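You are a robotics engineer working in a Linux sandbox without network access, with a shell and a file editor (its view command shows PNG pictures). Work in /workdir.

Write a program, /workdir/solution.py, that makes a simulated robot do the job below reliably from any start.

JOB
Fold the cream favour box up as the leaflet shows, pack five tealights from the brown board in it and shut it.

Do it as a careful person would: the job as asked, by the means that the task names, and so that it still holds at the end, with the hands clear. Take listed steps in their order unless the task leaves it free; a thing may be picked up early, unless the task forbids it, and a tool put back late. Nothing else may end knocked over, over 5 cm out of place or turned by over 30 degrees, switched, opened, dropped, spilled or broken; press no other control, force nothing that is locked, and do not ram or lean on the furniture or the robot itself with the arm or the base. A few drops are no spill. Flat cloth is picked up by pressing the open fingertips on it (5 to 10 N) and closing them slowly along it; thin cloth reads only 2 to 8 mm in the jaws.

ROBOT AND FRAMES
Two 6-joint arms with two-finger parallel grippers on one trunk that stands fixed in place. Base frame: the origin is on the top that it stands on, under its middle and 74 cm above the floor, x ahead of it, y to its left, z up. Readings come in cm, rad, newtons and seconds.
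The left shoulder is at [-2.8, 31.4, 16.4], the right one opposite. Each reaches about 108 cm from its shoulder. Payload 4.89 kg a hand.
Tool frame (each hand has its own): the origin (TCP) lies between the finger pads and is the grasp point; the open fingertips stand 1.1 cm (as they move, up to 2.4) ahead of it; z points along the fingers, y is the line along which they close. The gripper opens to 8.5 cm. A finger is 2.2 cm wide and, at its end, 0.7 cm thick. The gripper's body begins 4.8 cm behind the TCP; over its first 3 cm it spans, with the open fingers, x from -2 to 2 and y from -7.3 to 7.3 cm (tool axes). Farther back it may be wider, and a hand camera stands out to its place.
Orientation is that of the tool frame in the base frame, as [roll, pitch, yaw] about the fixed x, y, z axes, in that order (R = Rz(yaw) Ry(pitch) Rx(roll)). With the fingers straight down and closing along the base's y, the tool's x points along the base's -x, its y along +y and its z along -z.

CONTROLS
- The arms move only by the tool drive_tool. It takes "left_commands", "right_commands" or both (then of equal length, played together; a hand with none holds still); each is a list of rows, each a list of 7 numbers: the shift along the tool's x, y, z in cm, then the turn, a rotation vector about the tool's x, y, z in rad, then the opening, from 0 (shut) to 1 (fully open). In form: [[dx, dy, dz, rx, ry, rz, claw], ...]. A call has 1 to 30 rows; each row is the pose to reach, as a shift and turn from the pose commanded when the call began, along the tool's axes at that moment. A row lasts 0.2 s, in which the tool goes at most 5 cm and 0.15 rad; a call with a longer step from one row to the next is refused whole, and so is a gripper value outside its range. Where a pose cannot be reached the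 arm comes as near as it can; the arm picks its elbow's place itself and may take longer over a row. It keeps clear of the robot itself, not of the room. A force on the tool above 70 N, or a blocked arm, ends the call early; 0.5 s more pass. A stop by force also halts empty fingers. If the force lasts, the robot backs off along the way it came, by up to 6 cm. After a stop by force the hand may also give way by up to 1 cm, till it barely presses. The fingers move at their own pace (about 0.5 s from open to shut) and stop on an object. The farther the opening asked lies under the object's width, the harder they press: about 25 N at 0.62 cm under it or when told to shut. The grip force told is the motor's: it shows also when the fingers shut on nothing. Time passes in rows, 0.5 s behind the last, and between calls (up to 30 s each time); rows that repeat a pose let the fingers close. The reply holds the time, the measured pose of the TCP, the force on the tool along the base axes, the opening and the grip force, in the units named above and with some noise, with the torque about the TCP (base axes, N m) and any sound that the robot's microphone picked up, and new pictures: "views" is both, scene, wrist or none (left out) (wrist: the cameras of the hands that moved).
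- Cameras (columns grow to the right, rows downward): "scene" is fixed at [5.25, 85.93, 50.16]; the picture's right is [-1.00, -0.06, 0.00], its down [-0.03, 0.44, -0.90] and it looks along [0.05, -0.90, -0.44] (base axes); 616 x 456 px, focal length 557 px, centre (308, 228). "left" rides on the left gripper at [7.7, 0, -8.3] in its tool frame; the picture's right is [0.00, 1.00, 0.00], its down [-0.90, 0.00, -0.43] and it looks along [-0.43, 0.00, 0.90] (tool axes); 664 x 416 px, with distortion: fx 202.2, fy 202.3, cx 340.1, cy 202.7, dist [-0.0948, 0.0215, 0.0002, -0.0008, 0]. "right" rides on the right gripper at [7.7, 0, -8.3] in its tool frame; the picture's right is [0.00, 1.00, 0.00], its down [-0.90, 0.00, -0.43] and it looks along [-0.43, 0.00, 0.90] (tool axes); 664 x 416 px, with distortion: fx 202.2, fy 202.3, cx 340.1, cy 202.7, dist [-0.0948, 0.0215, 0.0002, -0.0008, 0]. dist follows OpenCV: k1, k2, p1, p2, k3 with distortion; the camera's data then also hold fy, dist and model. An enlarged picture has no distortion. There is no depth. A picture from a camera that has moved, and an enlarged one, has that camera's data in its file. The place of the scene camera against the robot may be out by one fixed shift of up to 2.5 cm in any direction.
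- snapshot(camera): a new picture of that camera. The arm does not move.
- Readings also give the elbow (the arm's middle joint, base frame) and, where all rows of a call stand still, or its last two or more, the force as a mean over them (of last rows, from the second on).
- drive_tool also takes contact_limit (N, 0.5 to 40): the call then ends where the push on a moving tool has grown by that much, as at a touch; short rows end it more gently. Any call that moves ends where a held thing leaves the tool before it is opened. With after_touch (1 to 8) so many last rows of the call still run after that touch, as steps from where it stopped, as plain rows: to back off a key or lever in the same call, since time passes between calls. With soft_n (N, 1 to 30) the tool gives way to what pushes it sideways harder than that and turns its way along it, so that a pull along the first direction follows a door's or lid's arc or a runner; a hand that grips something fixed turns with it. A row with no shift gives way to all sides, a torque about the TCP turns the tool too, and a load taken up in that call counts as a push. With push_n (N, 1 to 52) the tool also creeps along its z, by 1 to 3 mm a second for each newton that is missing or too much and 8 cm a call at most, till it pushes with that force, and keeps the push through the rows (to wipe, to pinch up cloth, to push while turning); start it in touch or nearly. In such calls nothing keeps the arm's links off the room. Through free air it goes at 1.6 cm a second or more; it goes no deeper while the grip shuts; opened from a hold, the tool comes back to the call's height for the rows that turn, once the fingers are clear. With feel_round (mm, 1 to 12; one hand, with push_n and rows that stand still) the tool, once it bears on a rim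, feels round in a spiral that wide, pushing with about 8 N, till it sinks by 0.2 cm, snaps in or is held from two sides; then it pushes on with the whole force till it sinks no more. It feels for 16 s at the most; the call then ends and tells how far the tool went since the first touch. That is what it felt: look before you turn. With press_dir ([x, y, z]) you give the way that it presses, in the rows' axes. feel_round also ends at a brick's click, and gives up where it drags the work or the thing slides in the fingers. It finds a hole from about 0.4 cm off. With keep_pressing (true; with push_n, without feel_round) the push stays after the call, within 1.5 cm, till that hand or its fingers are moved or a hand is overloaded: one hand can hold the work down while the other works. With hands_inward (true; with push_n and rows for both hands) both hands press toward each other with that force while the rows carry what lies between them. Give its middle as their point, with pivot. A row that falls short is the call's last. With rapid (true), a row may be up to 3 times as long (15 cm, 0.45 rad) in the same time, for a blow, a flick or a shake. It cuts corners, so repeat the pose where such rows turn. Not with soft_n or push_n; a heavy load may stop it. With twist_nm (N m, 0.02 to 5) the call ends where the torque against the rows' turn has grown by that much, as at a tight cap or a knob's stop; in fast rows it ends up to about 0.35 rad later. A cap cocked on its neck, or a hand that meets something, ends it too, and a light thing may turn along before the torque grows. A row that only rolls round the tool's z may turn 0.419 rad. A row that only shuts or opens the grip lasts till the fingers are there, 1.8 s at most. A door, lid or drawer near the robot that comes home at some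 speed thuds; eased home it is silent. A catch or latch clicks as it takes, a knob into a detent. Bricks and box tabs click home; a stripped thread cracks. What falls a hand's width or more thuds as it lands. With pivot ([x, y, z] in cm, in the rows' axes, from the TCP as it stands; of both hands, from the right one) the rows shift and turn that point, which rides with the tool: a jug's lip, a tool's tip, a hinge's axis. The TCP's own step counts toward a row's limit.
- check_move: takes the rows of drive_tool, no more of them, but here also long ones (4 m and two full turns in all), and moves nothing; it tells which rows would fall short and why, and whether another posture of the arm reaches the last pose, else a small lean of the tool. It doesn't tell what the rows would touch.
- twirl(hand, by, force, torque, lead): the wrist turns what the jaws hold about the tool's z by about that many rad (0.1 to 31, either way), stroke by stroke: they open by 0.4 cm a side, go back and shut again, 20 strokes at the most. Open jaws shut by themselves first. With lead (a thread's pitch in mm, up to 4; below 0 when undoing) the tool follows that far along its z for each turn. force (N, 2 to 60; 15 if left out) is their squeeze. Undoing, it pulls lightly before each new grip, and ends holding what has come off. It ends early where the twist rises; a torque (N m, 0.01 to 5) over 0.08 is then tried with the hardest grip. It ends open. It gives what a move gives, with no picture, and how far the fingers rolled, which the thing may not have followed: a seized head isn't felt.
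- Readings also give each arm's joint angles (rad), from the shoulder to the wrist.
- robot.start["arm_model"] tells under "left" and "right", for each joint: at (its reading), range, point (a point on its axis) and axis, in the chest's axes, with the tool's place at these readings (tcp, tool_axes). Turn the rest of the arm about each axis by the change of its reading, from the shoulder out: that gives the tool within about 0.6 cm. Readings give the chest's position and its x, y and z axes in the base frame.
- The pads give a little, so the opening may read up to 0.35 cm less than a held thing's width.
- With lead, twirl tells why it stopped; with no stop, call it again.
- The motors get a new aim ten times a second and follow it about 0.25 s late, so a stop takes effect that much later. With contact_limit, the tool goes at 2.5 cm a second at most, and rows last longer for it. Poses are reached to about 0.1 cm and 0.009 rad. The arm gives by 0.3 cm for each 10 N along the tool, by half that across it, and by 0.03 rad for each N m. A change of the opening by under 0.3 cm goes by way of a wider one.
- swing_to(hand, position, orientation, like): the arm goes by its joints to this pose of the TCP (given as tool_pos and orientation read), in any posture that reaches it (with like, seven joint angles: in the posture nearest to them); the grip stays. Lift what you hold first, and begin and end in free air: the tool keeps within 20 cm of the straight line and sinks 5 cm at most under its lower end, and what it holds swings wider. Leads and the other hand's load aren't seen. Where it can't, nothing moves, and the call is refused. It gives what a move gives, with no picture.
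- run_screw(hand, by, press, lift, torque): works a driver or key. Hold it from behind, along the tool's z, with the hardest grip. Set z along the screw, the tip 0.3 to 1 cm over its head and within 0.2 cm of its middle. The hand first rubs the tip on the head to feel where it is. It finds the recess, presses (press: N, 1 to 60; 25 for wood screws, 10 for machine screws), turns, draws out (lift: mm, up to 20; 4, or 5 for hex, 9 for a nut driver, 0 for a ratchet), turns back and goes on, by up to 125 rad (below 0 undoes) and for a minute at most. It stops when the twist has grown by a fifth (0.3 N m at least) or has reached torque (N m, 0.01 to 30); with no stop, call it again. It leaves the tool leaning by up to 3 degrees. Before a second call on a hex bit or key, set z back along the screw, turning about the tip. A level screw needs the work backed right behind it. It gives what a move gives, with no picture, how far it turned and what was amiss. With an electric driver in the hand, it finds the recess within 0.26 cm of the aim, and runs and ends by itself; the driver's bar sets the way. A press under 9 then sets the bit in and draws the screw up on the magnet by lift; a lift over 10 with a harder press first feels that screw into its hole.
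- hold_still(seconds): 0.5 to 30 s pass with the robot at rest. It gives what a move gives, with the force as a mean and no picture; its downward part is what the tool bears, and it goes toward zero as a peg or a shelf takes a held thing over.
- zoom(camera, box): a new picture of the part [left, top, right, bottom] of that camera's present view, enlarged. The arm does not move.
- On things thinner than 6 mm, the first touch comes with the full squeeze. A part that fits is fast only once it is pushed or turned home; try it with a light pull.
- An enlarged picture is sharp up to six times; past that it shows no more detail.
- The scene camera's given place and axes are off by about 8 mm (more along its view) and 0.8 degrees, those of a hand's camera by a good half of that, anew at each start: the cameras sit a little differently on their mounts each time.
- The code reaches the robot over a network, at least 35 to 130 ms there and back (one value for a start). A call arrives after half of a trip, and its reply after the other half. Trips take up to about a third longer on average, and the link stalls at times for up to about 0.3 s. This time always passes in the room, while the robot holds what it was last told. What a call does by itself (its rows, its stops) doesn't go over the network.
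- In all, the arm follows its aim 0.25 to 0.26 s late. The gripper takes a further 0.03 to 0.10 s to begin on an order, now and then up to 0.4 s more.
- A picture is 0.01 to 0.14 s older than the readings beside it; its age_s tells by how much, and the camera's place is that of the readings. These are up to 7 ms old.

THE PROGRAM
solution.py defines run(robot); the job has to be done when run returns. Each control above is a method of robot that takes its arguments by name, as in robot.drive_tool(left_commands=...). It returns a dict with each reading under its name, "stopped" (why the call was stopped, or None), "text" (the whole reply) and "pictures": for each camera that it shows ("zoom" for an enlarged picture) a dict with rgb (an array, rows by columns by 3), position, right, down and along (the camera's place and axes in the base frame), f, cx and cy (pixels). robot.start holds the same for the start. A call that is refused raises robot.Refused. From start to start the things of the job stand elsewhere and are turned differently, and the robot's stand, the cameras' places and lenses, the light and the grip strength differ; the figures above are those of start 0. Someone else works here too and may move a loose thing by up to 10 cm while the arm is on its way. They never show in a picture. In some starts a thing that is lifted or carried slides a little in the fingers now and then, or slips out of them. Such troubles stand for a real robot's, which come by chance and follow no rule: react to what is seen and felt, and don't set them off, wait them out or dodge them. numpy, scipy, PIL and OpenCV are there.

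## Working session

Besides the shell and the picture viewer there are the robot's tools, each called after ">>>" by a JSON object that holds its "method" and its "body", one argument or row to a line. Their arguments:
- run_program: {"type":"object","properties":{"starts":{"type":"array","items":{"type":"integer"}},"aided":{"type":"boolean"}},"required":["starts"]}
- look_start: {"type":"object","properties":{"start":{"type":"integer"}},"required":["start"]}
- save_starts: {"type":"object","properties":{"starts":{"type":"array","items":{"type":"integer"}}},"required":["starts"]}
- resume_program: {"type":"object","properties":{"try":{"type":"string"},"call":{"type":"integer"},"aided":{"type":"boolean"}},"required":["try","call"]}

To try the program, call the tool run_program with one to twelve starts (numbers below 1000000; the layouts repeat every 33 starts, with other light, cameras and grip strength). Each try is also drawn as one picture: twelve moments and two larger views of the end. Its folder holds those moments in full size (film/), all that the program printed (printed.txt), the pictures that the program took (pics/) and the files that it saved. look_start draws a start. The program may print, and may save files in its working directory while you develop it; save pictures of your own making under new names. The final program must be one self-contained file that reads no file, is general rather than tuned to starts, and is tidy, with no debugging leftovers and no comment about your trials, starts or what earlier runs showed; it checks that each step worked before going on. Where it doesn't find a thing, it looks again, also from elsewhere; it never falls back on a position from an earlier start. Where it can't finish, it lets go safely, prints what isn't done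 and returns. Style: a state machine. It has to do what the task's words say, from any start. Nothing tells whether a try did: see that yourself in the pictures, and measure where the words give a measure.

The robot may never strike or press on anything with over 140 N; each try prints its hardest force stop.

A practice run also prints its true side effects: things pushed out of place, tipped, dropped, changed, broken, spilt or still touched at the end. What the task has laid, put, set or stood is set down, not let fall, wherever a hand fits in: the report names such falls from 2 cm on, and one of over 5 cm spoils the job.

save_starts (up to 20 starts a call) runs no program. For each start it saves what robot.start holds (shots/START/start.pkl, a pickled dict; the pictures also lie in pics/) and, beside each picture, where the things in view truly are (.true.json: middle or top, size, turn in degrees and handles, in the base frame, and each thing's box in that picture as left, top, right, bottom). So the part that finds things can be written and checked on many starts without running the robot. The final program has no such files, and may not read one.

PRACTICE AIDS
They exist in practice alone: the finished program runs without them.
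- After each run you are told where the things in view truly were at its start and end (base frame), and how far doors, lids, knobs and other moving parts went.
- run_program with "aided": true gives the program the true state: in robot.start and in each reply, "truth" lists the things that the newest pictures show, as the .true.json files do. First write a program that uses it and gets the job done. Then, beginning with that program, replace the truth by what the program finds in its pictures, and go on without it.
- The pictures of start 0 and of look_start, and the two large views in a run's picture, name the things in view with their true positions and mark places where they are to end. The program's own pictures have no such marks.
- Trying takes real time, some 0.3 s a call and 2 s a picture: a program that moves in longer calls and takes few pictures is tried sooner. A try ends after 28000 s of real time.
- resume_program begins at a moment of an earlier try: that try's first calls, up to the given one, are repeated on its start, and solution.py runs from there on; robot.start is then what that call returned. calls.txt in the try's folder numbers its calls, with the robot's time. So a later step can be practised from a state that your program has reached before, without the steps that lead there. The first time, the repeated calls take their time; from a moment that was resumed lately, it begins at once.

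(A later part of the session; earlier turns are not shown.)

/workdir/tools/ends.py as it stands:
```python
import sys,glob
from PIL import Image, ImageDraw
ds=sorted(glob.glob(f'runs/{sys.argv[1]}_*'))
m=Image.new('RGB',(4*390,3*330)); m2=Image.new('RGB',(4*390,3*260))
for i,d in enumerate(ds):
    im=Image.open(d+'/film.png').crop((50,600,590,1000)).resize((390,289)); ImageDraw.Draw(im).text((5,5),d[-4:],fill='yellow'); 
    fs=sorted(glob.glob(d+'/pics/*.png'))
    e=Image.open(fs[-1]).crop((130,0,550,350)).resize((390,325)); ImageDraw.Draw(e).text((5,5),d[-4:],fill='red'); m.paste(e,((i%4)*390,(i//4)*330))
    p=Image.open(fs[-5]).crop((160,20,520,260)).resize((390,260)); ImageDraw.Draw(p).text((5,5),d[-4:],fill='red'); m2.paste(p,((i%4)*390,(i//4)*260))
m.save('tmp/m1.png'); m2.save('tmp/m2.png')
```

```bash
cd /workdir; cat src/e_fold.py
```

```text
# ---------------------------------------------------------------- folding

def rolled_over(pose):
    return pose._replace(R=pose.R * [-1, -1, 1])


class Folder:
    """Carries out the folds."""

    def __init__(self, rig, eyes):
        self.rig, self.room, self.eyes = rig, rig.room, eyes
        self.fold = self.stance = self.holder = None
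        self.worker, self.tries, self.clicked = rig.arms[0], Counter(), False

    def box_grips(self, heading):
        """Ways to take hold of the box, each as its awkwardness and poses from above down to the hold:
        a pinch on a raised side, or two fingertips pressed on the flat card."""
        state = self.room.state
        for name, lean in product(standing_sides(state), (0, -15, 15, -30, 30)):
            out = PANELS[name].out
            R = rot(X, lean) @ rot(Y, out[0] * (90 - state[name]) * .7) @ frame(-Z, X)
            grip = tip_at(folded(name, 11.3 * out + CARD / 2 * Z, state), R, 0.)
            ready = grip._replace(w=3.)
            yield abs(lean) / 30, [shifted(ready, 7 * Z), shifted(ready, 3 * Z), ready, grip]
        if not standing_sides(state):
            for y, turn, lean in product((0, 4, 17), (0, 45, 90, 135), (0, -18, 18)):
                across = rot_z(turn) @ unit(cross(Z, heading + .01 * X))
                R = rot(across, lean) @ frame(-Z, across)
                yield (abs(lean) / 40 + y / 20 + sind(turn) / 2,
                       [tip_at(vec(0, y, z + 1.1 * abs(sind(lean))), R, 5.) for z in (HOVER, 1.5, .5, -.3)])

    def shift_plan(self, way):
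        """The best (clearance, arm, poses) for taking the box along a way."""
        rig, best, places = self.rig, (-20, -20, None, None), np.pad(way, ((4, 4), (0, 0)), 'edge')
        for cost, grip in sorted(self.box_grips(to_local(way[0], way[-1:] * [1, 1, 0])[0]), key=lambda grip: grip[0]):
            for poses, arm in product((grip, [rolled_over(pose) for pose in grip]), rig.arms):
                path = list(map(pose_at, places, poses + poses[-1:] * len(way) + poses[::-1]))
                backed = poses[-1].w == 0 or self.room.table_gap(np.array([pose.p for pose in path])).min() > 2
                if backed and best[0] < 2.5 - cost:
                    gap = min(2.5, rig.path_gap(arm, path, places))
                    best = max(best, (gap - cost, gap, arm, path), key=lambda option: option[0])
        return best[1:]

    def shift_legs(self, way, most=3):
        """A way as legs (arm, poses, places passed), each as long as a hand can follow; empty if that fails."""
        for share in (1, .65, .35)[:3 if most > 1 else 1]:
            end = int(np.ceil(share * (len(way) - 1)))
            gap, arm, path = self.shift_plan(way[:end + 1])
            if gap > .5:
                rest = self.shift_legs(way[end:], most - 1) if end < len(way) - 1 else []
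                return [(arm, path, way[:end + 1])] + rest if rest or end == len(way) - 1 else []
        return []

    def shift_box(self, arm, path, way):
        rig = self.rig
        DEV.log(' shift', arm.name, len(path) - 8, self.room.box, '->', way[-1])  #DEV
        rig.make_way(arm, path, way)
        rig.travel(arm, path[0])
        self.eyes.confirm_box([arm], .6)
        if rig.play({arm: path[1:3]}, contact_limit=12):
            raise Trouble('something is under the hand')
        rig.play({arm: path[3:4]}, .4, wait=3)
        rig.play({arm: path[4:-3]}, 1.6, .06)
        rig.play({arm: path[-3:-2]}, wait=3)
        rig.play({arm: path[-2:]})
        self.room.box = way[-1]
        self.eyes.view_box(arm)

    def better_place(self, tasks, least_value):
        """The legs of a way to a place where one of the tasks has more room than least_value."""
        ways, legs = Ways(self.room), []
        for task, choices in [(task, ways.choices(task)) for task in tasks] * (24 // len(tasks)):
            way = next(choices, None) if least_value < 1.7 else None
            if way is not None:
                value = task.plan(self.room, way[-1], self.rig.rng)[0]
                found = self.shift_legs(way) if value > least_value else []
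                DEV.log('  at', way[-1], task.name, round(value, 1), len(found))  #DEV
                if found:
                    legs, least_value = found, value
        return legs

    def make_room(self, make_tasks):
        """Plan one of some tasks, moving the box if there is no room for any: (task, stance, working arm)."""
        rig, room = self.rig, self.room
        for need in np.linspace(1.3, .5, 6):
            tasks, best = make_tasks(room.state), (-np.inf,)
            for task in tasks:
                if best[0] < need:
                    value, stance, side = task.plan(room, room.box, rig.rng)
                    DEV.log(' plan', task.name, round(value, 1), side, stance if value > 0 else '')  #DEV
                    best = max(best, (value, task, stance, rig.arms[side > 0]), key=lambda option: option[0])
            legs = self.better_place(tasks, max(best[0], 0) + .3) if best[0] < need else []
            if legs:
                self.shift_box(*legs[0])
            elif best[0] > .3:
                return best[1:]
            else:
                break
        raise Trouble('there is no room to work')

    def take_stance(self, make_folds):
        """Press the card down and bring the working hand over the start of a fold."""
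        rig, room = self.rig, self.room
        fold, stance, _ = self.fold, self.stance, self.worker = self.make_room(make_folds)
        holder = self.holder = rig.other(self.worker)
        local = [fold.hold(stance, height) for height in (fold.hover, 3, -.7)]
        rig.make_way(holder, [pose_at(room.box, pose) for pose in local])
        rig.travel(holder, pose_at(room.box, local[0]))
        self.eyes.confirm_box([holder], .9)
        down = [pose_at(room.box, pose) for pose in local]
        rig.play({holder: down[1:2]})
        touched = rig.play({holder: down[2:]}, wait=1, contact_limit=4) or holder.force[2] > 4
        if not touched or holder.pose.p[2] > down[2].p[2] + 1.5:
            raise Trouble('the card is not at the expected height')
        DEV.log(' touch', holder.pose.p[2] - down[2].p[2] - .7, holder.force)  #DEV
        holder.holding = True
        if fold.name in LID_FLAPS:
            room.state, room.worked = {**room.state, **LID_FLAT}, room.worked | set(LID_FLAT)
        for _ in range(2):
            sink = np.clip(((30 if fold.on_wall else 35) - holder.force[2]) / STIFFNESS, -.3, .8)
            rig.play({holder: [shifted(holder.aim, -sink * Z)]}, .4, wait=1)
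        rig.travel(self.worker, self.poses([hovering(fold.marks[0])])[0])
        self.eyes.confirm_box(rig.arms, 1.2)
        if holder.force[2] < 14:
            raise Trouble('the hand that holds the box down has slipped')
        room.worked |= {name for mark in fold.marks for name in mark.state if mark.state[name] != room.state.get(name, 0)}
        self.tries[fold.name] += 1

    def poses(self, marks, offset=0.):
        return [pose_at(self.room.box, self.fold.work(self.stance, mark._replace(point=mark.point + offset)))
                for mark in marks]

    def follow(self, marks, offset=0., **options):
        """Take the working finger through marks. Returns the force on it in the box's axes."""
        self.rig.play({self.worker: self.poses(marks, offset)}, **options)
        return self.worker.force @ rot_z(self.room.box[2])

    def let_go(self):
        holder = self.holder
        holder.holding = False
        self.rig.play({holder: [shifted(holder.aim, rise * Z) for rise in (.7, 1.4, self.fold.hover + .5)]})

    def press_edge(self, mark, offset, force):
        """Press the finger against a panel's edge. Returns the offset from the marks that gives this force."""
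        out = self.fold.out
        for _ in range(4):
            push = self.follow([mark], offset, step=.6, wait=1) @ out
            DEV.say(self, 'preload')  #DEV
            offset = offset + out * (push - force) / STIFFNESS
            if push > 4:
                return offset
        raise Trouble('the edge is not where it was seen')

    def lift_edge(self, edge, first_top):
        """Raise a flat panel's edge: press against it, carry it up by friction, and grip lower."""
        low = edge(0, overlap=.1, push=-.9)
        felt = self.follow([shifted_mark(low, 1.5 * Z), shifted_mark(low, .4 * Z), low], wait=1)
        offset = self.press_edge(edge(0, overlap=.1, push=.45), np.clip(felt[2] - 3, -4, 10) / STIFFNESS * Z, 16)
        angles = [a for a in (0, 0, 3, 7, 12, 17, 22, 28, 34, 41, 48) if a <= first_top]
        self.follow([edge(a, overlap=.1, push=.45) for a in angles], offset, wait=1)
        DEV.say(self, 'stroke 1')  #DEV
        overlap = .55 + .11 * edge.panel.length
        self.follow([edge(a, overlap=.1, push=-.8) for a in (first_top - 5, 22)] + [edge(12, 0, overlap, -1)], offset)
        offset = self.press_edge(edge(12, 0, overlap, .3), offset, 10)
        self.follow([edge(a, 0, overlap, .3) for a in (12, 17, 23, 29, 36, 43, 50)], offset)
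        DEV.say(self, 'stroke 2')  #DEV

    def catch_edge(self, edge, angle, wall=0.):
        """Set the finger under the edge of a panel that already stands up."""
        self.follow([shifted_mark(edge(angle, wall, push=-1.2), 2 * Z), edge(angle, wall, push=-1.2), edge(angle, wall)])

    def fold_flap(self, names):
        self.take_stance(lambda state: [flap_fold(name, state) for name in names])
        name = self.fold.name
        top, rest = BENDS[name]
        edge, now = Edge(name, self.room.state), self.room.state.get(name, 0)
        if now < 20:
            self.lift_edge(edge, 34)
        else:
            self.catch_edge(edge, min(now - 5, 75))
        self.follow([edge(a) for a in np.linspace(np.clip(now, 55, 80), top, 14)], wait=1)
        self.rig.call('hold_still', seconds=9)
        DEV.say(self, 'over')  #DEV
        away = edge(rest - 15, push=-1)
        self.follow([edge(a) for a in np.linspace(top, rest, 7)] + [away, hovering(away)])
        self.room.state = {**edge.bent(min(top, 155), 0), name: rest}
        self.let_go()

    def pinch_fold(self, make_folds):
        self.take_stance(make_folds)
        fold = self.fold
        self.follow([shifted_mark(fold.mark(fold.now, 2.5), 3 * Z)])
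        if self.rig.play({self.worker: self.poses([fold.mark(fold.now, 2.5)])}, contact_limit=8):
            raise Trouble('a finger met the card')
        self.follow([fold.mark(fold.now, width) for width in (1.5, .9, .9, .5, .5, 0.)], wait=3)
        DEV.say(self, 'gripped')  #DEV
        self.follow([fold.mark(angle) for angle in np.linspace(fold.now, fold.top, 20)], wait=1)
        self.rig.call('hold_still', seconds=8)
        DEV.say(self, 'ear over' if 'ear' in fold.name else 'lifted back')  #DEV
        self.follow([fold.mark(angle) for angle in np.linspace(fold.top, fold.rest, 9)])
        self.follow([fold.loose], wait=2)
        self.follow([fold.clear, hovering(fold.clear)])
        self.room.state = fold.bent(fold.rest)
        self.let_go()

    def turn_ear(self, names):
        self.pinch_fold(lambda state: [EarFold(name, state) for name in names])

    def raise_back(self):
        self.pinch_fold(lambda state: [BackFold(wing, state) for wing in WINGS])

    def fold_front(self):
        self.take_stance(lambda state: [front_fold(state)])
        state = self.room.state
        if front_closed(state):
            self.straddle(state)
        elif front_creased(state):
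            self.follow(scoop_marks(state), step=1.)
            self.catch_front(state)
        elif state.get('front wall', 0) < 30:
            self.raise_front(state)
            self.roll_over(state, 42, 22, 18)
        else:
            self.roll_over(state, *(state.get(name, 0) for name in FRONT))
        self.tuck_tabs(state)
        self.room.state = {**state, **LATCHED}
        self.let_go()

    def raise_front(self, state):
        edge, (wall, bend) = Edge('inner wall', state), front_angles(state)
        if wall + bend < 15:
            self.lift_edge(edge, 48)
        else:
            self.catch_edge(edge, bend - 5, wall)
        self.follow([edge(a, wall) for a in (56, 63, 70)] + [edge(70, a) for a in np.linspace(wall, 86, 11)], wait=15)
        DEV.say(self, 'up')  #DEV
        self.follow([edge(*angles) for angles in ((58, 80), (48, 70), (38, 58), (28, 45), (20, 33), (12, 25))])
        behind = hovering(crease_mark(state, 20, 10, 5))
        self.follow([behind._replace(roll=roll, width=0.) for roll in range(0, 91, 15)], wait=1)
        self.worker.aim = self.worker.pose._replace(w=0.)

    def roll_over(self, state, wall, top, inner):
        """Push the front wall upright and bend its top square; bent less, it would keep the tabs out of
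        their slots. The fingers stay shut meanwhile, as a single one would curl. Then, while the inner
        finger keeps the wall up, the outer one comes down behind it."""
        behind = crease_mark(state, 20, 10, 5)
        rising = np.linspace([wall - 10, top, inner], [91, max(top, 35), max(inner, 28)], 7)
        self.follow([hovering(behind), behind] + [crease_mark(state, *angles) for angles in rising]
                    + [crease_mark(state, 92, angle, 28) for angle in (55, 75)], wait=1)
        DEV.say(self, 'crease')  #DEV
        self.square_top(state)
        self.follow([pinch_mark(state, -5.8, z, 0.) for z in (5.1, 5.7)]
                    + [pinch_mark(state, -5.8, 6.2, min(width, SPAN)) for width in np.arange(0, SPAN + 1, .7)]
                    + [pinch_mark(state, -5.8, 6.2, SPAN, lean) for lean in (15, 30)])
        DEV.say(self, 'trap')  #DEV
        self.catch_front(state)

    def square_top(self, state):
        """Press the wall's top flat. If it stays steep and pushes the fingers back, they lack leverage:
        the box has slid away from them, so they press again farther in."""
        def press(y, z, wait):
            return self.follow([pinch_mark(state, y, z, 0.)], step=.4, wait=wait) @ self.fold.out

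        press(-5.95, 6.05, 2)
        for _ in range(2):
            press(-5.85, 4.5, 1)
            DEV.say(self, 'flat')  #DEV
            push = press(-5.6, 6.05, 2)
            DEV.say(self, 'relax')  #DEV
            if push < 2.8:
                break
            press(-5.6, 7.6, 0)
            self.room.box = self.room.box + rot_z(self.room.box[2]) @ (.6 * Y)
            press(-5.85, 7.6, 0)
        press(-5.85, 4.5, 8)
        DEV.say(self, 'flat')  #DEV

    def catch_front(self, state):
        """The outer finger brings the front wall upright, and the inner one takes the inner wall down."""
        self.follow([pinch_mark(state, y, z, SPAN, lean) for y, z, lean in (
            (-3.2, 6.2, 30), (-2.9, 5.7, 20), (-2.7, 5.1, 10), (-2.6, 4.4, 0))], step=.7)
        DEV.say(self, 'catch')  #DEV
        self.follow([pinch_mark(state, y, z, y + 6.86) for y, z in ((-2.85, 3.4), (-3.25, 2.5), (-3.7, 1.8))])

    def straddle(self, state):
        """Set the fingers on either side of the doubled front wall."""
        self.follow([hovering(pinch_mark(state, -4.2, 7.5, 4.))], wait=2)
        self.follow([pinch_mark(state, -4.2, z, 3.4) for z in (4, 2)])

    def pinch_front(self, state):
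        """Pinch the two walls together low down, where the fingers have most leverage. The tabs drag on
        the base, so each stroke that falls short also lifts the inner wall a little."""
        def pinch(*points):
            self.follow([pinch_mark(state, y, z, y + 6.86) for y, z in points], wait=1)

        for _ in range(8):
            pinch((-4.2, 1.35))
            DEV.say(self, 'low')  #DEV
            if self.worker.pose.w > 3.1:
                raise Trouble('a finger is caught on the front wall')
            pinch((-4.7, 1.3), (-5.3, 1.45), (-5.9, 1.6))
            for z, wait in ((1.7, 3), (2., 1), (2.3, 1)):
                self.follow([pinch_mark(state, -6.38, z, 0.)], wait=wait)
                DEV.say(self, 'shut')  #DEV
                if self.worker.pose.w < 1.15:
                    return
        raise Trouble('the inner wall does not come down')

    def tuck_tabs(self, state):
        """Close the front wall and press its tabs home until they click."""
        self.rig.sounds = ''
        for attempt in range(3):
            if attempt:
                self.straddle(state)
            self.pinch_front(state)
            self.follow([pinch_mark(state, -6.05, z, .65) for z in (1.6, 1.3, 1 - .2 * attempt)], wait=2)
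            DEV.say(self, 'down')  #DEV
            self.follow([pinch_mark(state, -5, 1.2, 2.7)], wait=2)
            DEV.say(self, 'loose')  #DEV
            self.follow([pinch_mark(state, -5, 7.5, 2.7)])
            if self.rig.sounds.count('click') < 2:
                self.follow([pinch_mark(state, -6.2, 7.5, 0.)], wait=2)
                self.follow([pinch_mark(state, -6.2, z, 0.) for z in (6.2, 5.7, 5.3, 5, 4.6 - .2 * attempt)], wait=2)
                DEV.say(self, 'home')  #DEV
                self.follow([pinch_mark(state, -6.2, z, 0.) for z in (6, 7.5)])
            self.clicked = 'click' in self.rig.sounds
            if self.clicked:
                break
        self.follow([hovering(pinch_mark(state, -5, 7.5, 0.))])

    def shut_lid(self):
        """The back wall comes up first, so that the wings pass over the ears. The other hand then bends
        the flap in past the front wall; its spring against that wall is what keeps the lid shut."""
        self.take_stance(lambda state: [lid_fold(state)])
        state, rig, helper = self.room.state, self.rig, self.holder
        edge, start = Edge('lid', state), (state.get('lid', 0), state.get('back wall', 0), 3.5)

        def guide(*points):
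            return [pose_at(self.room.box, self.fold.guide(self.stance, point)) for point in points]

        self.follow([edge(*start, -2), edge(*start)])
        upright = max(start[0], 12), 92, 1.9
        self.follow([edge(*mark) for mark in np.linspace(start, upright, 6)[1:]]
                    + [lid_mark(state, angle) for angle in np.linspace(upright[0], 44, 7)[1:]], step=1.2)
        rig.call('hold_still', seconds=9)
        DEV.say(self, 'lid 44')  #DEV
        helper.holding = False
        rig.play({helper: [shifted(helper.aim, rise * Z) for rise in (.6, 1, 1.4)]}, wait=1)
        rig.play({helper: guide(vec(0, -9.5, 6.5), vec(0, -9.5, 11.5))})
        DEV.say(self, 'lid free')  #DEV
        rig.play({self.worker: self.poses([lid_mark(state, angle) for angle in (48, 52, 56)])}, contact_limit=12)
        DEV.say(self, 'lid 56')  #DEV
        rig.play({helper: guide(*(flap_point(56, angle) for angle in np.linspace(min(state['flap'] - 10, 90), FLAP_IN, 6)))}, wait=1)
        DEV.say(self, 'lid bent')  #DEV
        for angle, distance in ((62, 3), (68, 2.8), (74, 2.1)):
            rig.play({self.worker: self.poses([lid_mark(state, angle)]), helper: guide(flap_point(angle, FLAP_IN, distance))}, contact_limit=12)
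            DEV.say(self, f'lid guided {angle}')  #DEV
        rig.play({helper: guide(vec(0, -7.5, 7), vec(0, -11, 10))})
        DEV.say(self, 'lid alone')  #DEV
        for angle in (82, 88, 91):
            rig.play({self.worker: self.poses([lid_mark(state, angle)])}, contact_limit=12)
            DEV.say(self, f'lid {angle}')  #DEV
        rig.call('hold_still', seconds=3)
        self.room.state = {**state, **SHUT}
        self.follow([hovering(lid_mark(state, 90))])

    def press_lid(self):
        """Push a lid down again that stands ajar with its flap inside."""
        rig, room = self.rig, self.room
        paths = [[pose_at(room.box, tip_at(vec(0, -3, z), rot_z(yaw) @ frame(-Z, Y), 0.)) for z in (14, WALL_HEIGHT - .4)]
                 for yaw in range(0, 360, 45)]
        self.tries['pressing'] += 1
        _, arm, path = max(((rig.path_gap(arm, path), arm, path) for arm in rig.arms for path in paths), key=lambda option: option[0])
        rig.make_way(arm, path)
        rig.travel(arm, path[0])
        self.eyes.confirm_box([arm], 1.5)
        rig.play({arm: path[1:]}, contact_limit=12)
        rig.call('hold_still', seconds=8)
        rig.play({arm: path[:1]})
        room.state, room.worked, self.worker = {**room.state, **SHUT}, set(LID_FLAT), arm
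```

```bash
cd /workdir; cat src/c_eyes.py; cat tmp/xf.py tmp/x3.py tmp/x5.py; cat mk.sh strip.sh; cat src/z_dev.py
```

```text
# ---------------------------------------------------------------- looking

class Eyes:
    """Keeps the room up to date from the hands' cameras."""

    def __init__(self, rig):
        self.rig, self.room, self.model = rig, rig.room, BoxModel()
        self.patterns = {'leaflet': leaflet_pattern(), 'board': board_pattern()}
        self.seen_state = {}

    def view(self, arm):
        picture = self.rig.call('snapshot', camera=arm.name)['pictures'][arm.name]
        mast = [(np.insert(np.linspace(a, b, 20), 1, 0, 1), radius) for a, b, radius in MAST]
        return View(picture, arm, [(arm.spheres()[:HAND], RADII[:HAND]), (self.rig.other(arm).spheres(), RADII), *mast])

    def overview(self, roll, x):
        rig = self.rig
        for arm in sorted(rig.arms, key=lambda arm: -arm.side * arm.pose.p[1]):
            rig.travel(arm, Pose(vec(x, -18 * arm.side, 46), rot_z(roll * arm.side) @ frame(-Z, Y), 0.))
        return [self.view(arm) for arm in rig.arms]

    def anywhere(self, pattern, views):
        return pattern.locate(views, [*self.room.table, 0], [TABLE[0], 45, 180], self.rig.rng, 45000)

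    def box_places(self, views):
        """Places that fit the card in sight, either way round, each with its score."""
        for state in self.guesses():
            pattern = self.model.pattern(state)
            found = self.anywhere(pattern, views)
            opposite = np.r_[to_world(found, 2 * pattern.points).mean(0)[:2], found[2] + 180]
            for place in (found, pattern.locate(views, opposite, [8, 8, 30], self.rig.rng, 3000)):
                as_before = 0 if self.room.box is None else 25 * cosd(place[2] - self.room.box[2])
                yield self.model.score(views, place, state) + as_before, place

    def survey(self, x):
        """Find everything from high over the table. Returns the views."""
        room = self.room
        ahead = self.overview(0, x)
        views = ahead + self.overview(90, x)
        room.table = find_table(ahead)
        for name, pattern in self.patterns.items():
            place = self.anywhere(pattern, views)
            DEV.log('  found', name, place, np.round(pattern.agreement(views, place), 2))  #DEV
            share, agreement = pattern.agreement(views, place)
            if share < .15 or agreement < .6:
                raise Trouble(f'the {name} is not in sight')
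            setattr(room, name, place)
        room.box = max(self.box_places(views), key=lambda option: option[0])[1]
        DEV.log('  found box', room.box)  #DEV
        lights = self.lights_near(views, room.table, TABLE[1])
        room.lights = lights[~room.in_box(lights) & (room.table_gap(lights) > -1)]
        return views

    def calibrate(self, views):
        """Two low views of the flat blank by a hand, turned opposite ways, show how its camera really sits."""
        room = self.room
        for arm in self.rig.arms:
            yaws = np.arange(0, 360, 30)
            for _ in range(2):
                pose = self.look_pose([arm], yaws, (22, 28, 34))[1]
                if pose:
                    self.go_look(arm, pose)
                    views = views + [self.view(arm)]
                    yaws = np.degrees(np.arctan2(pose.R[1, 0], pose.R[0, 0])) + np.arange(-60, 61, 30)
        place = self.model.pattern({}).locate(views[-1:], room.box, [3, 3, 8], self.rig.rng)
        room.box = self.model.refine(views, place, {}, {}, (16, 12, 8, 5, 3, 3), self.rig.arms)[0]
        DEV.log('  calibrated', room.box, *[a.camera_error for a in self.rig.arms], np.round([self.model.quality([v], room.box, {}) for v in views], 2))  #DEV
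        if min(self.model.quality([view], room.box, {}) for view in views[4:]) < .3:
            for arm in self.rig.arms:
                arm.camera_error = np.zeros(6)
            raise Trouble('the views of the blank do not agree')

    def target(self):
        return to_world(self.room.box, 3 * Y[None])[0]

    def look_pose(self, arms, yaws, heights):
        """The best arm and pose from which to see the box; the pose is None if there is none."""
        rig, best = self.rig, (0, None, None)
        for arm in arms:
            choices = np.array([(yaw, lean, height) for height in heights for yaw in yaws for lean in (0, -15, 15, -30)])
            yaw, lean, height = choices.T
            R = rot_z(yaw) @ frame(vec(0, sind(lean), -cosd(lean)), Y)
            poses = Pose(self.target() - height[:, None] * R[..., 2] - 3 * R[..., 0], R, 0 * yaw)
            q, usable = inverse(arm.side, poses)
            costs = .06 * (height - heights[0]) + .03 * abs(lean) + .1 * abs(q - arm.q).max(1) + .4 * (arm is not arms[0])
            for i in np.argsort(costs):
                if usable[i] and 3 - costs[i] > best[0]:
                    pose = Pose(poses.p[i], R[i], 0.)
                    best = max(best, (min(rig.path_gap(arm, [pose]), 3) - costs[i], arm, pose), key=lambda option: option[0])
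        return best[1:]

    def go_look(self, arm, pose):
        """Bring a hand to a pose, with the other arm out of its view."""
        rig = self.rig
        idle, spheres = rig.other(arm), rig.spheres_at(arm, [pose])[0]
        sight = np.array(chain(self.target(), pose.p, 5))
        if arm_gap(spheres, idle.spheres()).min() < 5 or gaps(idle.spheres()[ELBOW:], RADII[ELBOW:], sight, 0) < 14:
            rig.park(idle, spheres)
        rig.travel(arm, pose)

    def guesses(self):
        """States that the last piece of work may have left the box in."""
        room = self.room
        yield room.state
        for names, outcomes in ((FRONT, ((0, 0, 0), (20, 10, 40), (48, 52, 20), (48, 52, 60), (85, 70, 75))),
                                (['back wall', 'lid'], ((0, 0), (12, 10), (28, 0), (31, -31), (52, 52), (75, 65), (88, 78)))):
            if room.worked & set(names):
                yield from ({**self.seen_state, **dict(zip(names, angles))} for angles in outcomes)

    def view_box(self, favourite):
        """Measure the box's place and folds from above. Returns the view."""
        rig, room, model = self.rig, self.room, self.model
        for yaws in ((0, 180, 20, -20, 160, 200), (60, 90, 120, 240, 270, 300)):
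            arm, pose = self.look_pose([favourite, rig.other(favourite)], room.box[2] + np.array(yaws), (24, 29, 34))
            if not pose:
                continue
            self.go_look(arm, pose)
            views = [self.view(arm)]
            _, place, state = model.read(views, room.box, list(self.guesses()), room.worked, rig.rng)
            DEV.viewed(self, views, place, state)  #DEV
            if model.quality(views, place, state) > .35:
                if front_closed(state):
                    state.update(LATCHED)
                room.box, room.state, room.worked, self.seen_state = place, state, set(), state
                return views[0]
        raise Trouble('the box is not as expected')

    def confirm_box(self, arms, tolerance):
        """Check from where the hands are that the box has not moved."""
        room, model = self.room, self.model
        views = [self.view(arm) for arm in arms]
        place = model.refine(views, room.box, room.state, {}, (10, 6, 3), firmness=2)[0]
        DEV.confirmed(self, views, place)  #DEV
        moved, room.box = norm((place - room.box) * [1, 1, .2]), place
        if moved > tolerance or model.quality(views, place, room.state) < .3:
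            raise Trouble('the box has moved')

    def confirm_room(self, view):
        for name, pattern in self.patterns.items():
            share, agreement = pattern.agreement([view], getattr(self.room, name))
            DEV.log('  still', name, round(share, 2), round(agreement, 2))  #DEV
            if share > .4 and agreement < .4:
                raise Trouble(f'the {name} has moved')

    def lights_near(self, views, middle, half):
        """The middles of the tealights near a point, on the board or beside it."""
        lights = []
        for point in find_lights(views, middle, half, BOARD[2] + WAX_LEVEL):
            on_board = (abs(to_local(self.room.board, point[None])[0, :2]) < BOARD[:2]).all()
            lights += [point] if on_board else list(find_lights(views, point, 4, WAX_LEVEL)[:1])
        return np.reshape(lights, (-1, 3)) + (LIGHT_HEIGHT / 2 - WAX_LEVEL) * Z

    def find_light(self, arm, expected, tolerance):
        """Where a tealight is, seen from close by."""
        lights = self.lights_near([self.view(arm)], expected, 6)
        DEV.lit(expected, lights)  #DEV
        lights = lights[norm(lights - expected) < tolerance]
        if not len(lights):
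            raise Trouble('a tealight has moved')
        return lights[0]

    def packed_lights(self, view):
        """The tealights in the box, in its frame."""
        lights = find_lights([view], self.room.box, 13, CARD + WAX_LEVEL)
        return to_local(self.room.box, lights[self.room.in_box(lights)])[:, :2]

from PIL import Image
def setup(robot):
    job=Job(robot); rig,room,f=job.rig,job.room,job.folder
    for c in ('scene','left','right'): rig.call('snapshot',camera=c)
    room.box=DEV.place('box'); room.state={k:t['now'] for k,t in DEV.truth.items() if 'now' in t and k in PANELS}
    for k in SIDES+EARS: room.state.setdefault(k,89)
    f.holder=max(rig.arms,key=lambda a:a.force[2]); f.holder.holding=True; f.holder.aim=f.holder.aim._replace(w=0.); f.worker=w=rig.other(f.holder)
    f.fold=front_fold({**room.state,'front wall':0,'wall top':0,'inner wall':0})
    return job,rig,room,f
N=[0]
def peek(f,tag,pic=True):
    rig=f.rig; w=f.worker; T={}; ims=[]
    for a in (f.worker,f.holder):
        r=rig.robot.snapshot(camera=a.name); ims.append(r['pictures'][a.name]['rgb']); T.update({t['name'].replace('cream favour ',''):t for t in r['truth']})
    if pic: N[0]+=1; Image.fromarray(np.hstack(ims)).save(f'p{N[0]:02d}_{tag}.png')
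    b=T.get('box'); B=rot_z(f.room.box[2]); tip=w.pose.p+tip_length(w.pose.w)*w.pose.R[:,2]
    print(tag,[T.get('box '+k,{}).get('now') for k in FRONT],'box',to_local(f.room.box,np.array([b['centre']]))[0,:2].round(1) if b else '','tip',to_local(f.room.box,tip[None])[0,1:],'f',(w.force@B).round(1)[1:],'w',w.pose.w,round(w.aim.w,2))
def infer(f,mark):
    w=f.worker; best=None
    for k in (.5,1.5,2.5,3.5):
        def miss(x):
            p=pose_at(f.room.box,f.fold.work(np.array([x[0],-4,x[1],k,0,0,0,0,0]),shifted_mark(mark,x[2]*Y+x[3]*Z)))
            return np.r_[p.p-w.pose.p,20*turn_between(p.R,w.pose.R)]
        s=optimize.least_squares(miss,np.array([0,-10.,0,0]))
        if best is None or s.cost<best[0]: best=s.cost,s.x,k
    c,x,k=best; f.stance=np.array([x[0],-4,x[1],k,0,0,0,0,0]); print('stance',f.stance[:4],'offset y,z',x[2:],'cost',round(c,2)); return x[2:]
def run(robot):
    job,rig,room,f=setup(robot); state=room.state
    DEV.say=lambda f,tag: peek(f,tag,False)
    f.worker.aim=f.worker.aim._replace(w=0.)
    y,z=infer(f,hovering(crease_mark(state, 20, 10, 5))); room.box=room.box+rot_z(room.box[2])@(y*Y); peek(f,'start')
    try:
        f.roll_over(state,42,22,18)
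        f.tuck_tabs(state)
    except Trouble as t: print(t)
    print(rig.sounds); peek(f,'end')
Folder.tuck_tabs=lambda self,state: None
#!/bin/bash
cd /workdir; cat src/a_geom.py src/b_rig.py src/c_see.py src/c_eyes.py src/d_plan.py src/e_fold.py src/f_pack.py src/g_job.py src/z_dev.py "$@" > solution.py; python3 -m pyflakes solution.py 2>/dev/null; python3 -m py_compile solution.py
#!/bin/bash
cd /workdir; python3 - "${1:-solution.py}" <<'P'
import sys
parts=[''.join(l for l in open(f'src/{n}.py') if '#DEV' not in l).strip('\n') for n in 'a_geom b_rig c_see c_eyes d_plan e_fold f_pack g_job'.split()]
open(sys.argv[1],'w').write('\n\n\n'.join(parts)+'\n')
P
python3 -m py_compile ${1:-solution.py}; grep -n DEV ${1:-solution.py}
import pickle, time, os
np.set_printoptions(precision=2, suppress=True, linewidth=200)
class Dev:
    def __init__(s): s.f=open('log.txt','a'); s.n=0; s.truth={}; s.seen={}; s.tl=[]; s.t=0; s.k=0; s.last={}; s.text=''; s.t0=time.time(); s.rig=None
    def log(s,*a): print(*a,file=s.f,flush=True)
    def clock(s): return f'[{s.n}] t={s.t} cpu={time.process_time():.0f} real={time.time()-s.t0:.0f}'
    def trouble(s,e):
        import traceback; s.log('TROUBLE',str(e)[:300] if isinstance(e,Trouble) else 'BUG '+traceback.format_exc())
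    def extra(s,r):
        keys=('head pan','stops so far','time','left_','right_','chest','left joints','right joints','stopped in row')
        return ' | '.join(l for l in r['text'].split('\n') if not l.startswith(keys))[:200]
    def called(s,name,r):
        s.n+=1; s.t=r.get('time',s.t); s.text=r['text']
        if name=='drive_tool' and not r['stopped'] and s.extra(r): s.log('   note:',s.extra(r))
        if r.get('pictures'):
            T=r.get('truth') or []
            s.seen={t['name'].replace('cream favour ','').replace('box ','').replace('lid wing','wing').replace('lid flap','flap').replace('tuck flap','flap'):t for t in T}; s.truth.update(s.seen)
            s.tl=[t for t in T if t['name']=='tealight']
    def ang(s): return {k:t['now'] for k,t in s.seen.items() if 'now' in t}
    def place(s,n): t=s.truth[n]; return np.array([*t['centre'][:2],t['yaw']],float)
    def err(s,place):
        if 'box' not in s.seen: return ''
        e=place-s.place('box'); e[2]=(e[2]+180)%360-180; return f'e={e}'+' BADPOSE'*int(norm(e*[1,1,.25])>.45)
    def changes(s):
        a=s.ang(); c={k:v for k,v in a.items() if abs(v-s.last.get(k,0))>1.5}; s.last.update(c); return ' '.join(f'{k}={v}' for k,v in c.items())
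    def keep(s,tag,views,rig,**more):
        s.k+=1; room=rig.room; pickle.dump(dict(tag=tag,pictures={v.arm.name:v.picture for v in views},truth=s.truth,seen=list(s.seen),tl=s.tl,q=[a.q for a in rig.arms],poses=[tuple(a.pose) for a in rig.arms],
            cams={a.name:(a.camera_error,a.white) for a in rig.arms},state=dict(room.state),box=room.box,worked=room.worked,board=room.board,leaflet=room.leaflet,**more),open(f'v{s.k:03d}.pkl','wb'))
    def viewed(s,eyes,views,place,state):
        s.keep('view',views,eyes.rig,fit=(place,state),before=eyes.seen_state); tr=s.ang()
        got=' '.join(f'{k}={state.get(k,0):.0f}'+(f'/{tr[k]:.0f}'+'!!'*int(abs(tr[k]-state.get(k,0))>8) if k in tr else '') for k in PANELS if k in eyes.room.worked or abs(state.get(k,0)-eyes.seen_state.get(k,0))>5 or abs(state.get(k,0)-tr.get(k,state.get(k,0)))>8)
        s.changes(); s.log(s.clock(),f'v{s.k}',views[0].arm.name,place,s.err(place),f'q={eyes.model.quality(views,place,state):.2f}',got)
    def confirmed(s,eyes,views,place):
        s.keep('confirm',views,eyes.rig); s.log(f'  confirm v{s.k} d={place-eyes.room.box} q={eyes.model.quality(views,place,eyes.room.state):.2f}',s.err(place))
    def lit(s,expected,lights):
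        c=[np.array(t['centre']) for t in s.tl]; l=lights[norm(lights-expected).argmin()] if len(lights) else expected*np.nan
        s.log('  light d',l-expected,'e',min((l-x for x in c),key=norm) if c else '')
    def say(s,f,tag):
        a=f.worker; force=a.force@rot_z(f.room.box[2]); n=s.n; ex=s.extra(dict(text=s.text)); ch=''
        if s.verbose(tag): s.keep(tag,[f.eyes.view(a)],f.rig); ch=s.changes()
        s.log(f'  [{n}]',tag,'f',np.round([force@f.fold.out,force@f.fold.across,force[2]],1),'w',a.pose.w,'z',round(a.pose.p[2]+tip_length(a.pose.w)*a.pose.R[2,2],2),'hf',f.holder.force[2],ch,ex)
    def verbose(s,tag): return tag in ('up','crease','flat','trap','catch','shut','loose','lid 44','lid bent','lid alone','lid 91')
DEV=Dev()
```

```bash
cd /workdir; cat src/g_job.py; grep -n "def pinch_mark" -A14 src/d_plan.py; grep -n "def crease_mark" -A14 src/d_plan.py; grep -n "def front_fold" -A25 src/d_plan.py; grep -n "SPAN" src/*.py | head -3; python3 tools/ends.py 080
```

```text
# ---------------------------------------------------------------- the job

TEALIGHTS = 5
# The least angle of a fold that is good, and of one that will do once it has been bent twice.
ENOUGH = {**dict.fromkeys(SIDES, (72, 55)), **dict.fromkeys(EARS, (72, 60)), **dict.fromkeys(WINGS, (82, 70)),
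          'flap': (62, 50), 'back wall': (14, 8)}
MOST_TRIES, MOST_TROUBLES, MOST_TIME = 5, 14, 2600


class Job:
    """The state machine: each state is a method that returns the next one. Every piece of work ends in
    inspect, which looks at the result and chooses what to do next; any trouble leads to recover."""

    def __init__(self, robot):
        self.room = Room()
        self.rig = Rig(robot, self.room)
        self.eyes = Eyes(self.rig)
        self.folder = Folder(self.rig, self.eyes)
        self.packer = Packer(self.folder)
        self.tries, self.packed = self.folder.tries, []
        self.surveys, self.just_surveyed, self.calibrated = 0, False, False

    def run(self):
        state = self.start
        while state:
            DEV.log('==', state.__name__, DEV.clock())  #DEV
            try:
                state = state()
            except Exception as trouble:
                print(f'{state.__name__}: {trouble}')
                DEV.trouble(trouble)  #DEV
                self.tries['troubles'] += 5 if 'blocked' in str(trouble) else 1
                state = self.recover

    def start(self):
        self.rig.draw_in()
        return self.survey

    def survey(self):
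        """Each survey in a row looks from another place."""
        self.surveys, self.just_surveyed = self.surveys + 1, True
        views = self.eyes.survey((27, 22, 17)[self.surveys % 3])
        if not self.calibrated:
            self.eyes.calibrate(views)
            self.calibrated = True
        return self.inspect

    def inspect(self):
        view = self.eyes.view_box(self.folder.worker)
        if not self.just_surveyed:
            self.surveys = 0
            self.eyes.confirm_room(view)
        self.just_surveyed = False
        if front_closed(self.room.state) and lid_angle(self.room.state) < 60:
            seen = self.eyes.packed_lights(view)
            hidden = [light for light in self.packed if (norm(seen - light) > 3).all()]
            self.packed = [*seen, *hidden][:max(len(seen), TEALIGHTS - len(self.room.lights))]
            DEV.log('  packed', seen.round(1).tolist(), len(hidden), len(self.room.lights))  #DEV
        return self.next_work() if self.rig.time < MOST_TIME else self.finish

    def unbent(self, names):
        return [name for name in names if self.room.state.get(name, 0) < ENOUGH[name][self.tries[name] >= 2]]

    def next_work(self):
        """The first step of the leaflet that is not done."""
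        def work(step, names):
            return step if max(self.tries[name] for name in names) < MOST_TRIES else self.finish

        state = self.room.state
        if not front_closed(state):
            if self.unbent(SIDES) and not any(self.tries[name] for name in EARS):
                return work(self.fold_side, self.unbent(SIDES))
            if self.unbent(EARS) and state.get('front wall', 0) < 30:
                return work(self.turn_ear, self.unbent(EARS))
            return work(self.fold_front, ['inner wall'])
        if not self.folder.clicked and self.tries['inner wall'] < 2:
            return self.fold_front
        if lid_angle(state) < 60:
            if self.unbent(LID_FLAPS):
                return work(self.fold_lid_flap, self.unbent(LID_FLAPS))
            if len(self.packed) < TEALIGHTS and len(self.room.lights):
                return self.pack
            if len(self.packed) < TEALIGHTS and self.surveys < 3:
                return self.survey
            if self.unbent(['back wall']) and self.tries['back wall'] < MOST_TRIES:
                return self.raise_back
        if lid_angle(state) < 150:
            return work(self.shut_lid, ['lid'])
        return self.finish if self.is_shut() else work(self.press_lid, ['pressing'])

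    def is_shut(self):
        return lid_angle(self.room.state) > 172

    def fold_side(self):
        self.folder.fold_flap(self.unbent(SIDES))
        return self.inspect

    def turn_ear(self):
        self.folder.turn_ear(self.unbent(EARS))
        return self.inspect

    def fold_front(self):
        self.folder.fold_front()
        return self.inspect

    def fold_lid_flap(self):
        self.folder.fold_flap(self.unbent(LID_FLAPS))
        return self.inspect

    def pack(self):
        spot = free_spot(self.packed)
        self.packer.pack_one(spot)
        self.packed.append(spot[1][-1])
        return self.inspect

    def raise_back(self):
        self.folder.raise_back()
        return self.inspect

    def shut_lid(self):
        self.folder.shut_lid()
        return self.settle

    def press_lid(self):
        self.folder.press_lid()
        return self.settle

    def settle(self):
        """Give the card time to spring back before it is judged."""
        self.rig.call('hold_still', seconds=20)
        return self.inspect

    def recover(self):
        """Let go of everything, the working hand first, and look at the table afresh."""
        for step in (self.packer.put_back, *(lambda arm=arm: self.rig.withdraw(arm)
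                                             for arm in sorted(self.rig.arms, key=lambda arm: arm.holding))):
            try:
                step()
            except Trouble as trouble:
                print(f'recover: {trouble}')
                DEV.log('TROUBLE in recover', str(trouble)[:300])  #DEV
        self.packer.origin = None
        if front_closed(self.room.state):
            self.room.worked |= set(LID_FLAT)
        return self.survey if self.tries['troubles'] < MOST_TROUBLES and self.rig.time < MOST_TIME else self.finish

    def finish(self):
        state = self.room.state
        undone = ([] if front_closed(state) else ['the tray is not folded']) + [
            f'the {name} is not folded' for name in LID_FLAPS if not self.tries['lid'] and self.unbent([name])]
        undone += [f'only {len(self.packed)} tealights are packed'] * (len(self.packed) < TEALIGHTS)
        undone += ['the lid is not shut'] * (not self.is_shut())
        print('Not done: ' + '; '.join(undone) if undone else 'The box is folded, packed and shut.')
        DEV.log('END', undone, DEV.clock(), dict(self.tries))  #DEV


def run(robot):
    Job(robot).run()
268:def pinch_mark(state, y, z, width, lean=0.):
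269-    """The inner finger's pad at (y, z), the outer one beyond the front wall."""
270-    return Mark(vec(0, y + .65, z), {**state, 'front wall': 90, 'wall top': 90, 'inner wall': 45}, width,
271-                roll=90, lean=lean)
272-
273-
274-def front_creased(state):
275-    wall, bend = front_angles(state)
276-    return wall > 18 and bend > 70
277-
278-
279-def scoop_marks(state):
280-    """For a front wall that has sprung back: the inner finger tips the inner wall over, until the outer
281-    finger is behind the ridge."""
282-    _, y, z = folded('front wall', PANELS['wall top'].hinge, state)
262:def crease_mark(state, *angles):
263-    """Shut fingers on the inner wall, so near its crease that the narrow wall top bends instead."""
264-    state = {**state, **dict(zip(FRONT, angles))}
265-    return Mark(folded('inner wall', PANELS['inner wall'].hinge - .7 * Y, state), state, roll=90)
266-
267-
268-def pinch_mark(state, y, z, width, lean=0.):
269-    """The inner finger's pad at (y, z), the outer one beyond the front wall."""
270-    return Mark(vec(0, y + .65, z), {**state, 'front wall': 90, 'wall top': 90, 'inner wall': 45}, width,
271-                roll=90, lean=lean)
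272-
273-
274-def front_creased(state):
275-    wall, bend = front_angles(state)
276-    return wall > 18 and bend > 70
287:def front_fold(state):
288-    edge, (wall, bend) = Edge('inner wall', state), front_angles(state)
289-    first, behind = edge(bend, wall, push=-1), crease_mark(state, 20, 10, 5)
290-    if front_creased(state):
291-        marks = scoop_marks(state)[::3] + [hovering(scoop_marks(state)[0])]
292-    else:
293-        marks = [first, edge(70), edge(70, 40), edge(70, 86), hovering(first)] if wall < 30 else []
294-        marks += [hovering(behind)._replace(roll=45), hovering(behind), behind, crease_mark(state, 90, 90, 28)]
295-    marks += [pinch_mark(state, -5.8, 6.2, SPAN, 30), pinch_mark(state, -2.6, 4.4, SPAN),
296-              pinch_mark(state, -5.8, 1, 1), hovering(pinch_mark(state, -5, 0, 3))]
297-    return Fold('inner wall', -Y, marks, (-2, 2), (-6.5, 6.5, 1.5, 5), (-8, -1), (90, 270, 90, 270), 6)
298-
299-
300-def lid_mark(state, lid, flap=None):
301-    """The finger on the closing lid; it leans away to leave room at the flap."""
302-    share = np.clip((lid - 15) / 25, 0, 1)
303-    return Edge('lid', {**state, 'flap': flap or state['flap']})(lid, 91, 1.9 + .7 * share)._replace(lean=22 * share)
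304-
305-
306-def flap_point(lid, flap, distance=3.):
307-    return folded('flap', PANELS['flap'].hinge + distance * Y, {'back wall': 90, 'lid': lid, 'flap': flap})
308-
309-
310-def lid_fold(state):
311-    edge, lid, wall = Edge('lid', state), state.get('lid', 0), state.get('back wall', 0)
312-    first = edge(lid, wall, 3.5, -2)
src/d_plan.py:10:SPAN = 4.2  # the opening that takes in the front wall and the half bent inner wall
src/d_plan.py:283:    return [pinch_mark(state, y - .65 + 3.8 * cosd(slope), min(z, 4.7) + 3.8 * sind(slope), SPAN, 30)._replace(state=state)
src/d_plan.py:295:    marks += [pinch_mark(state, -5.8, 6.2, SPAN, 30), pinch_mark(state, -2.6, 4.4, SPAN),
```

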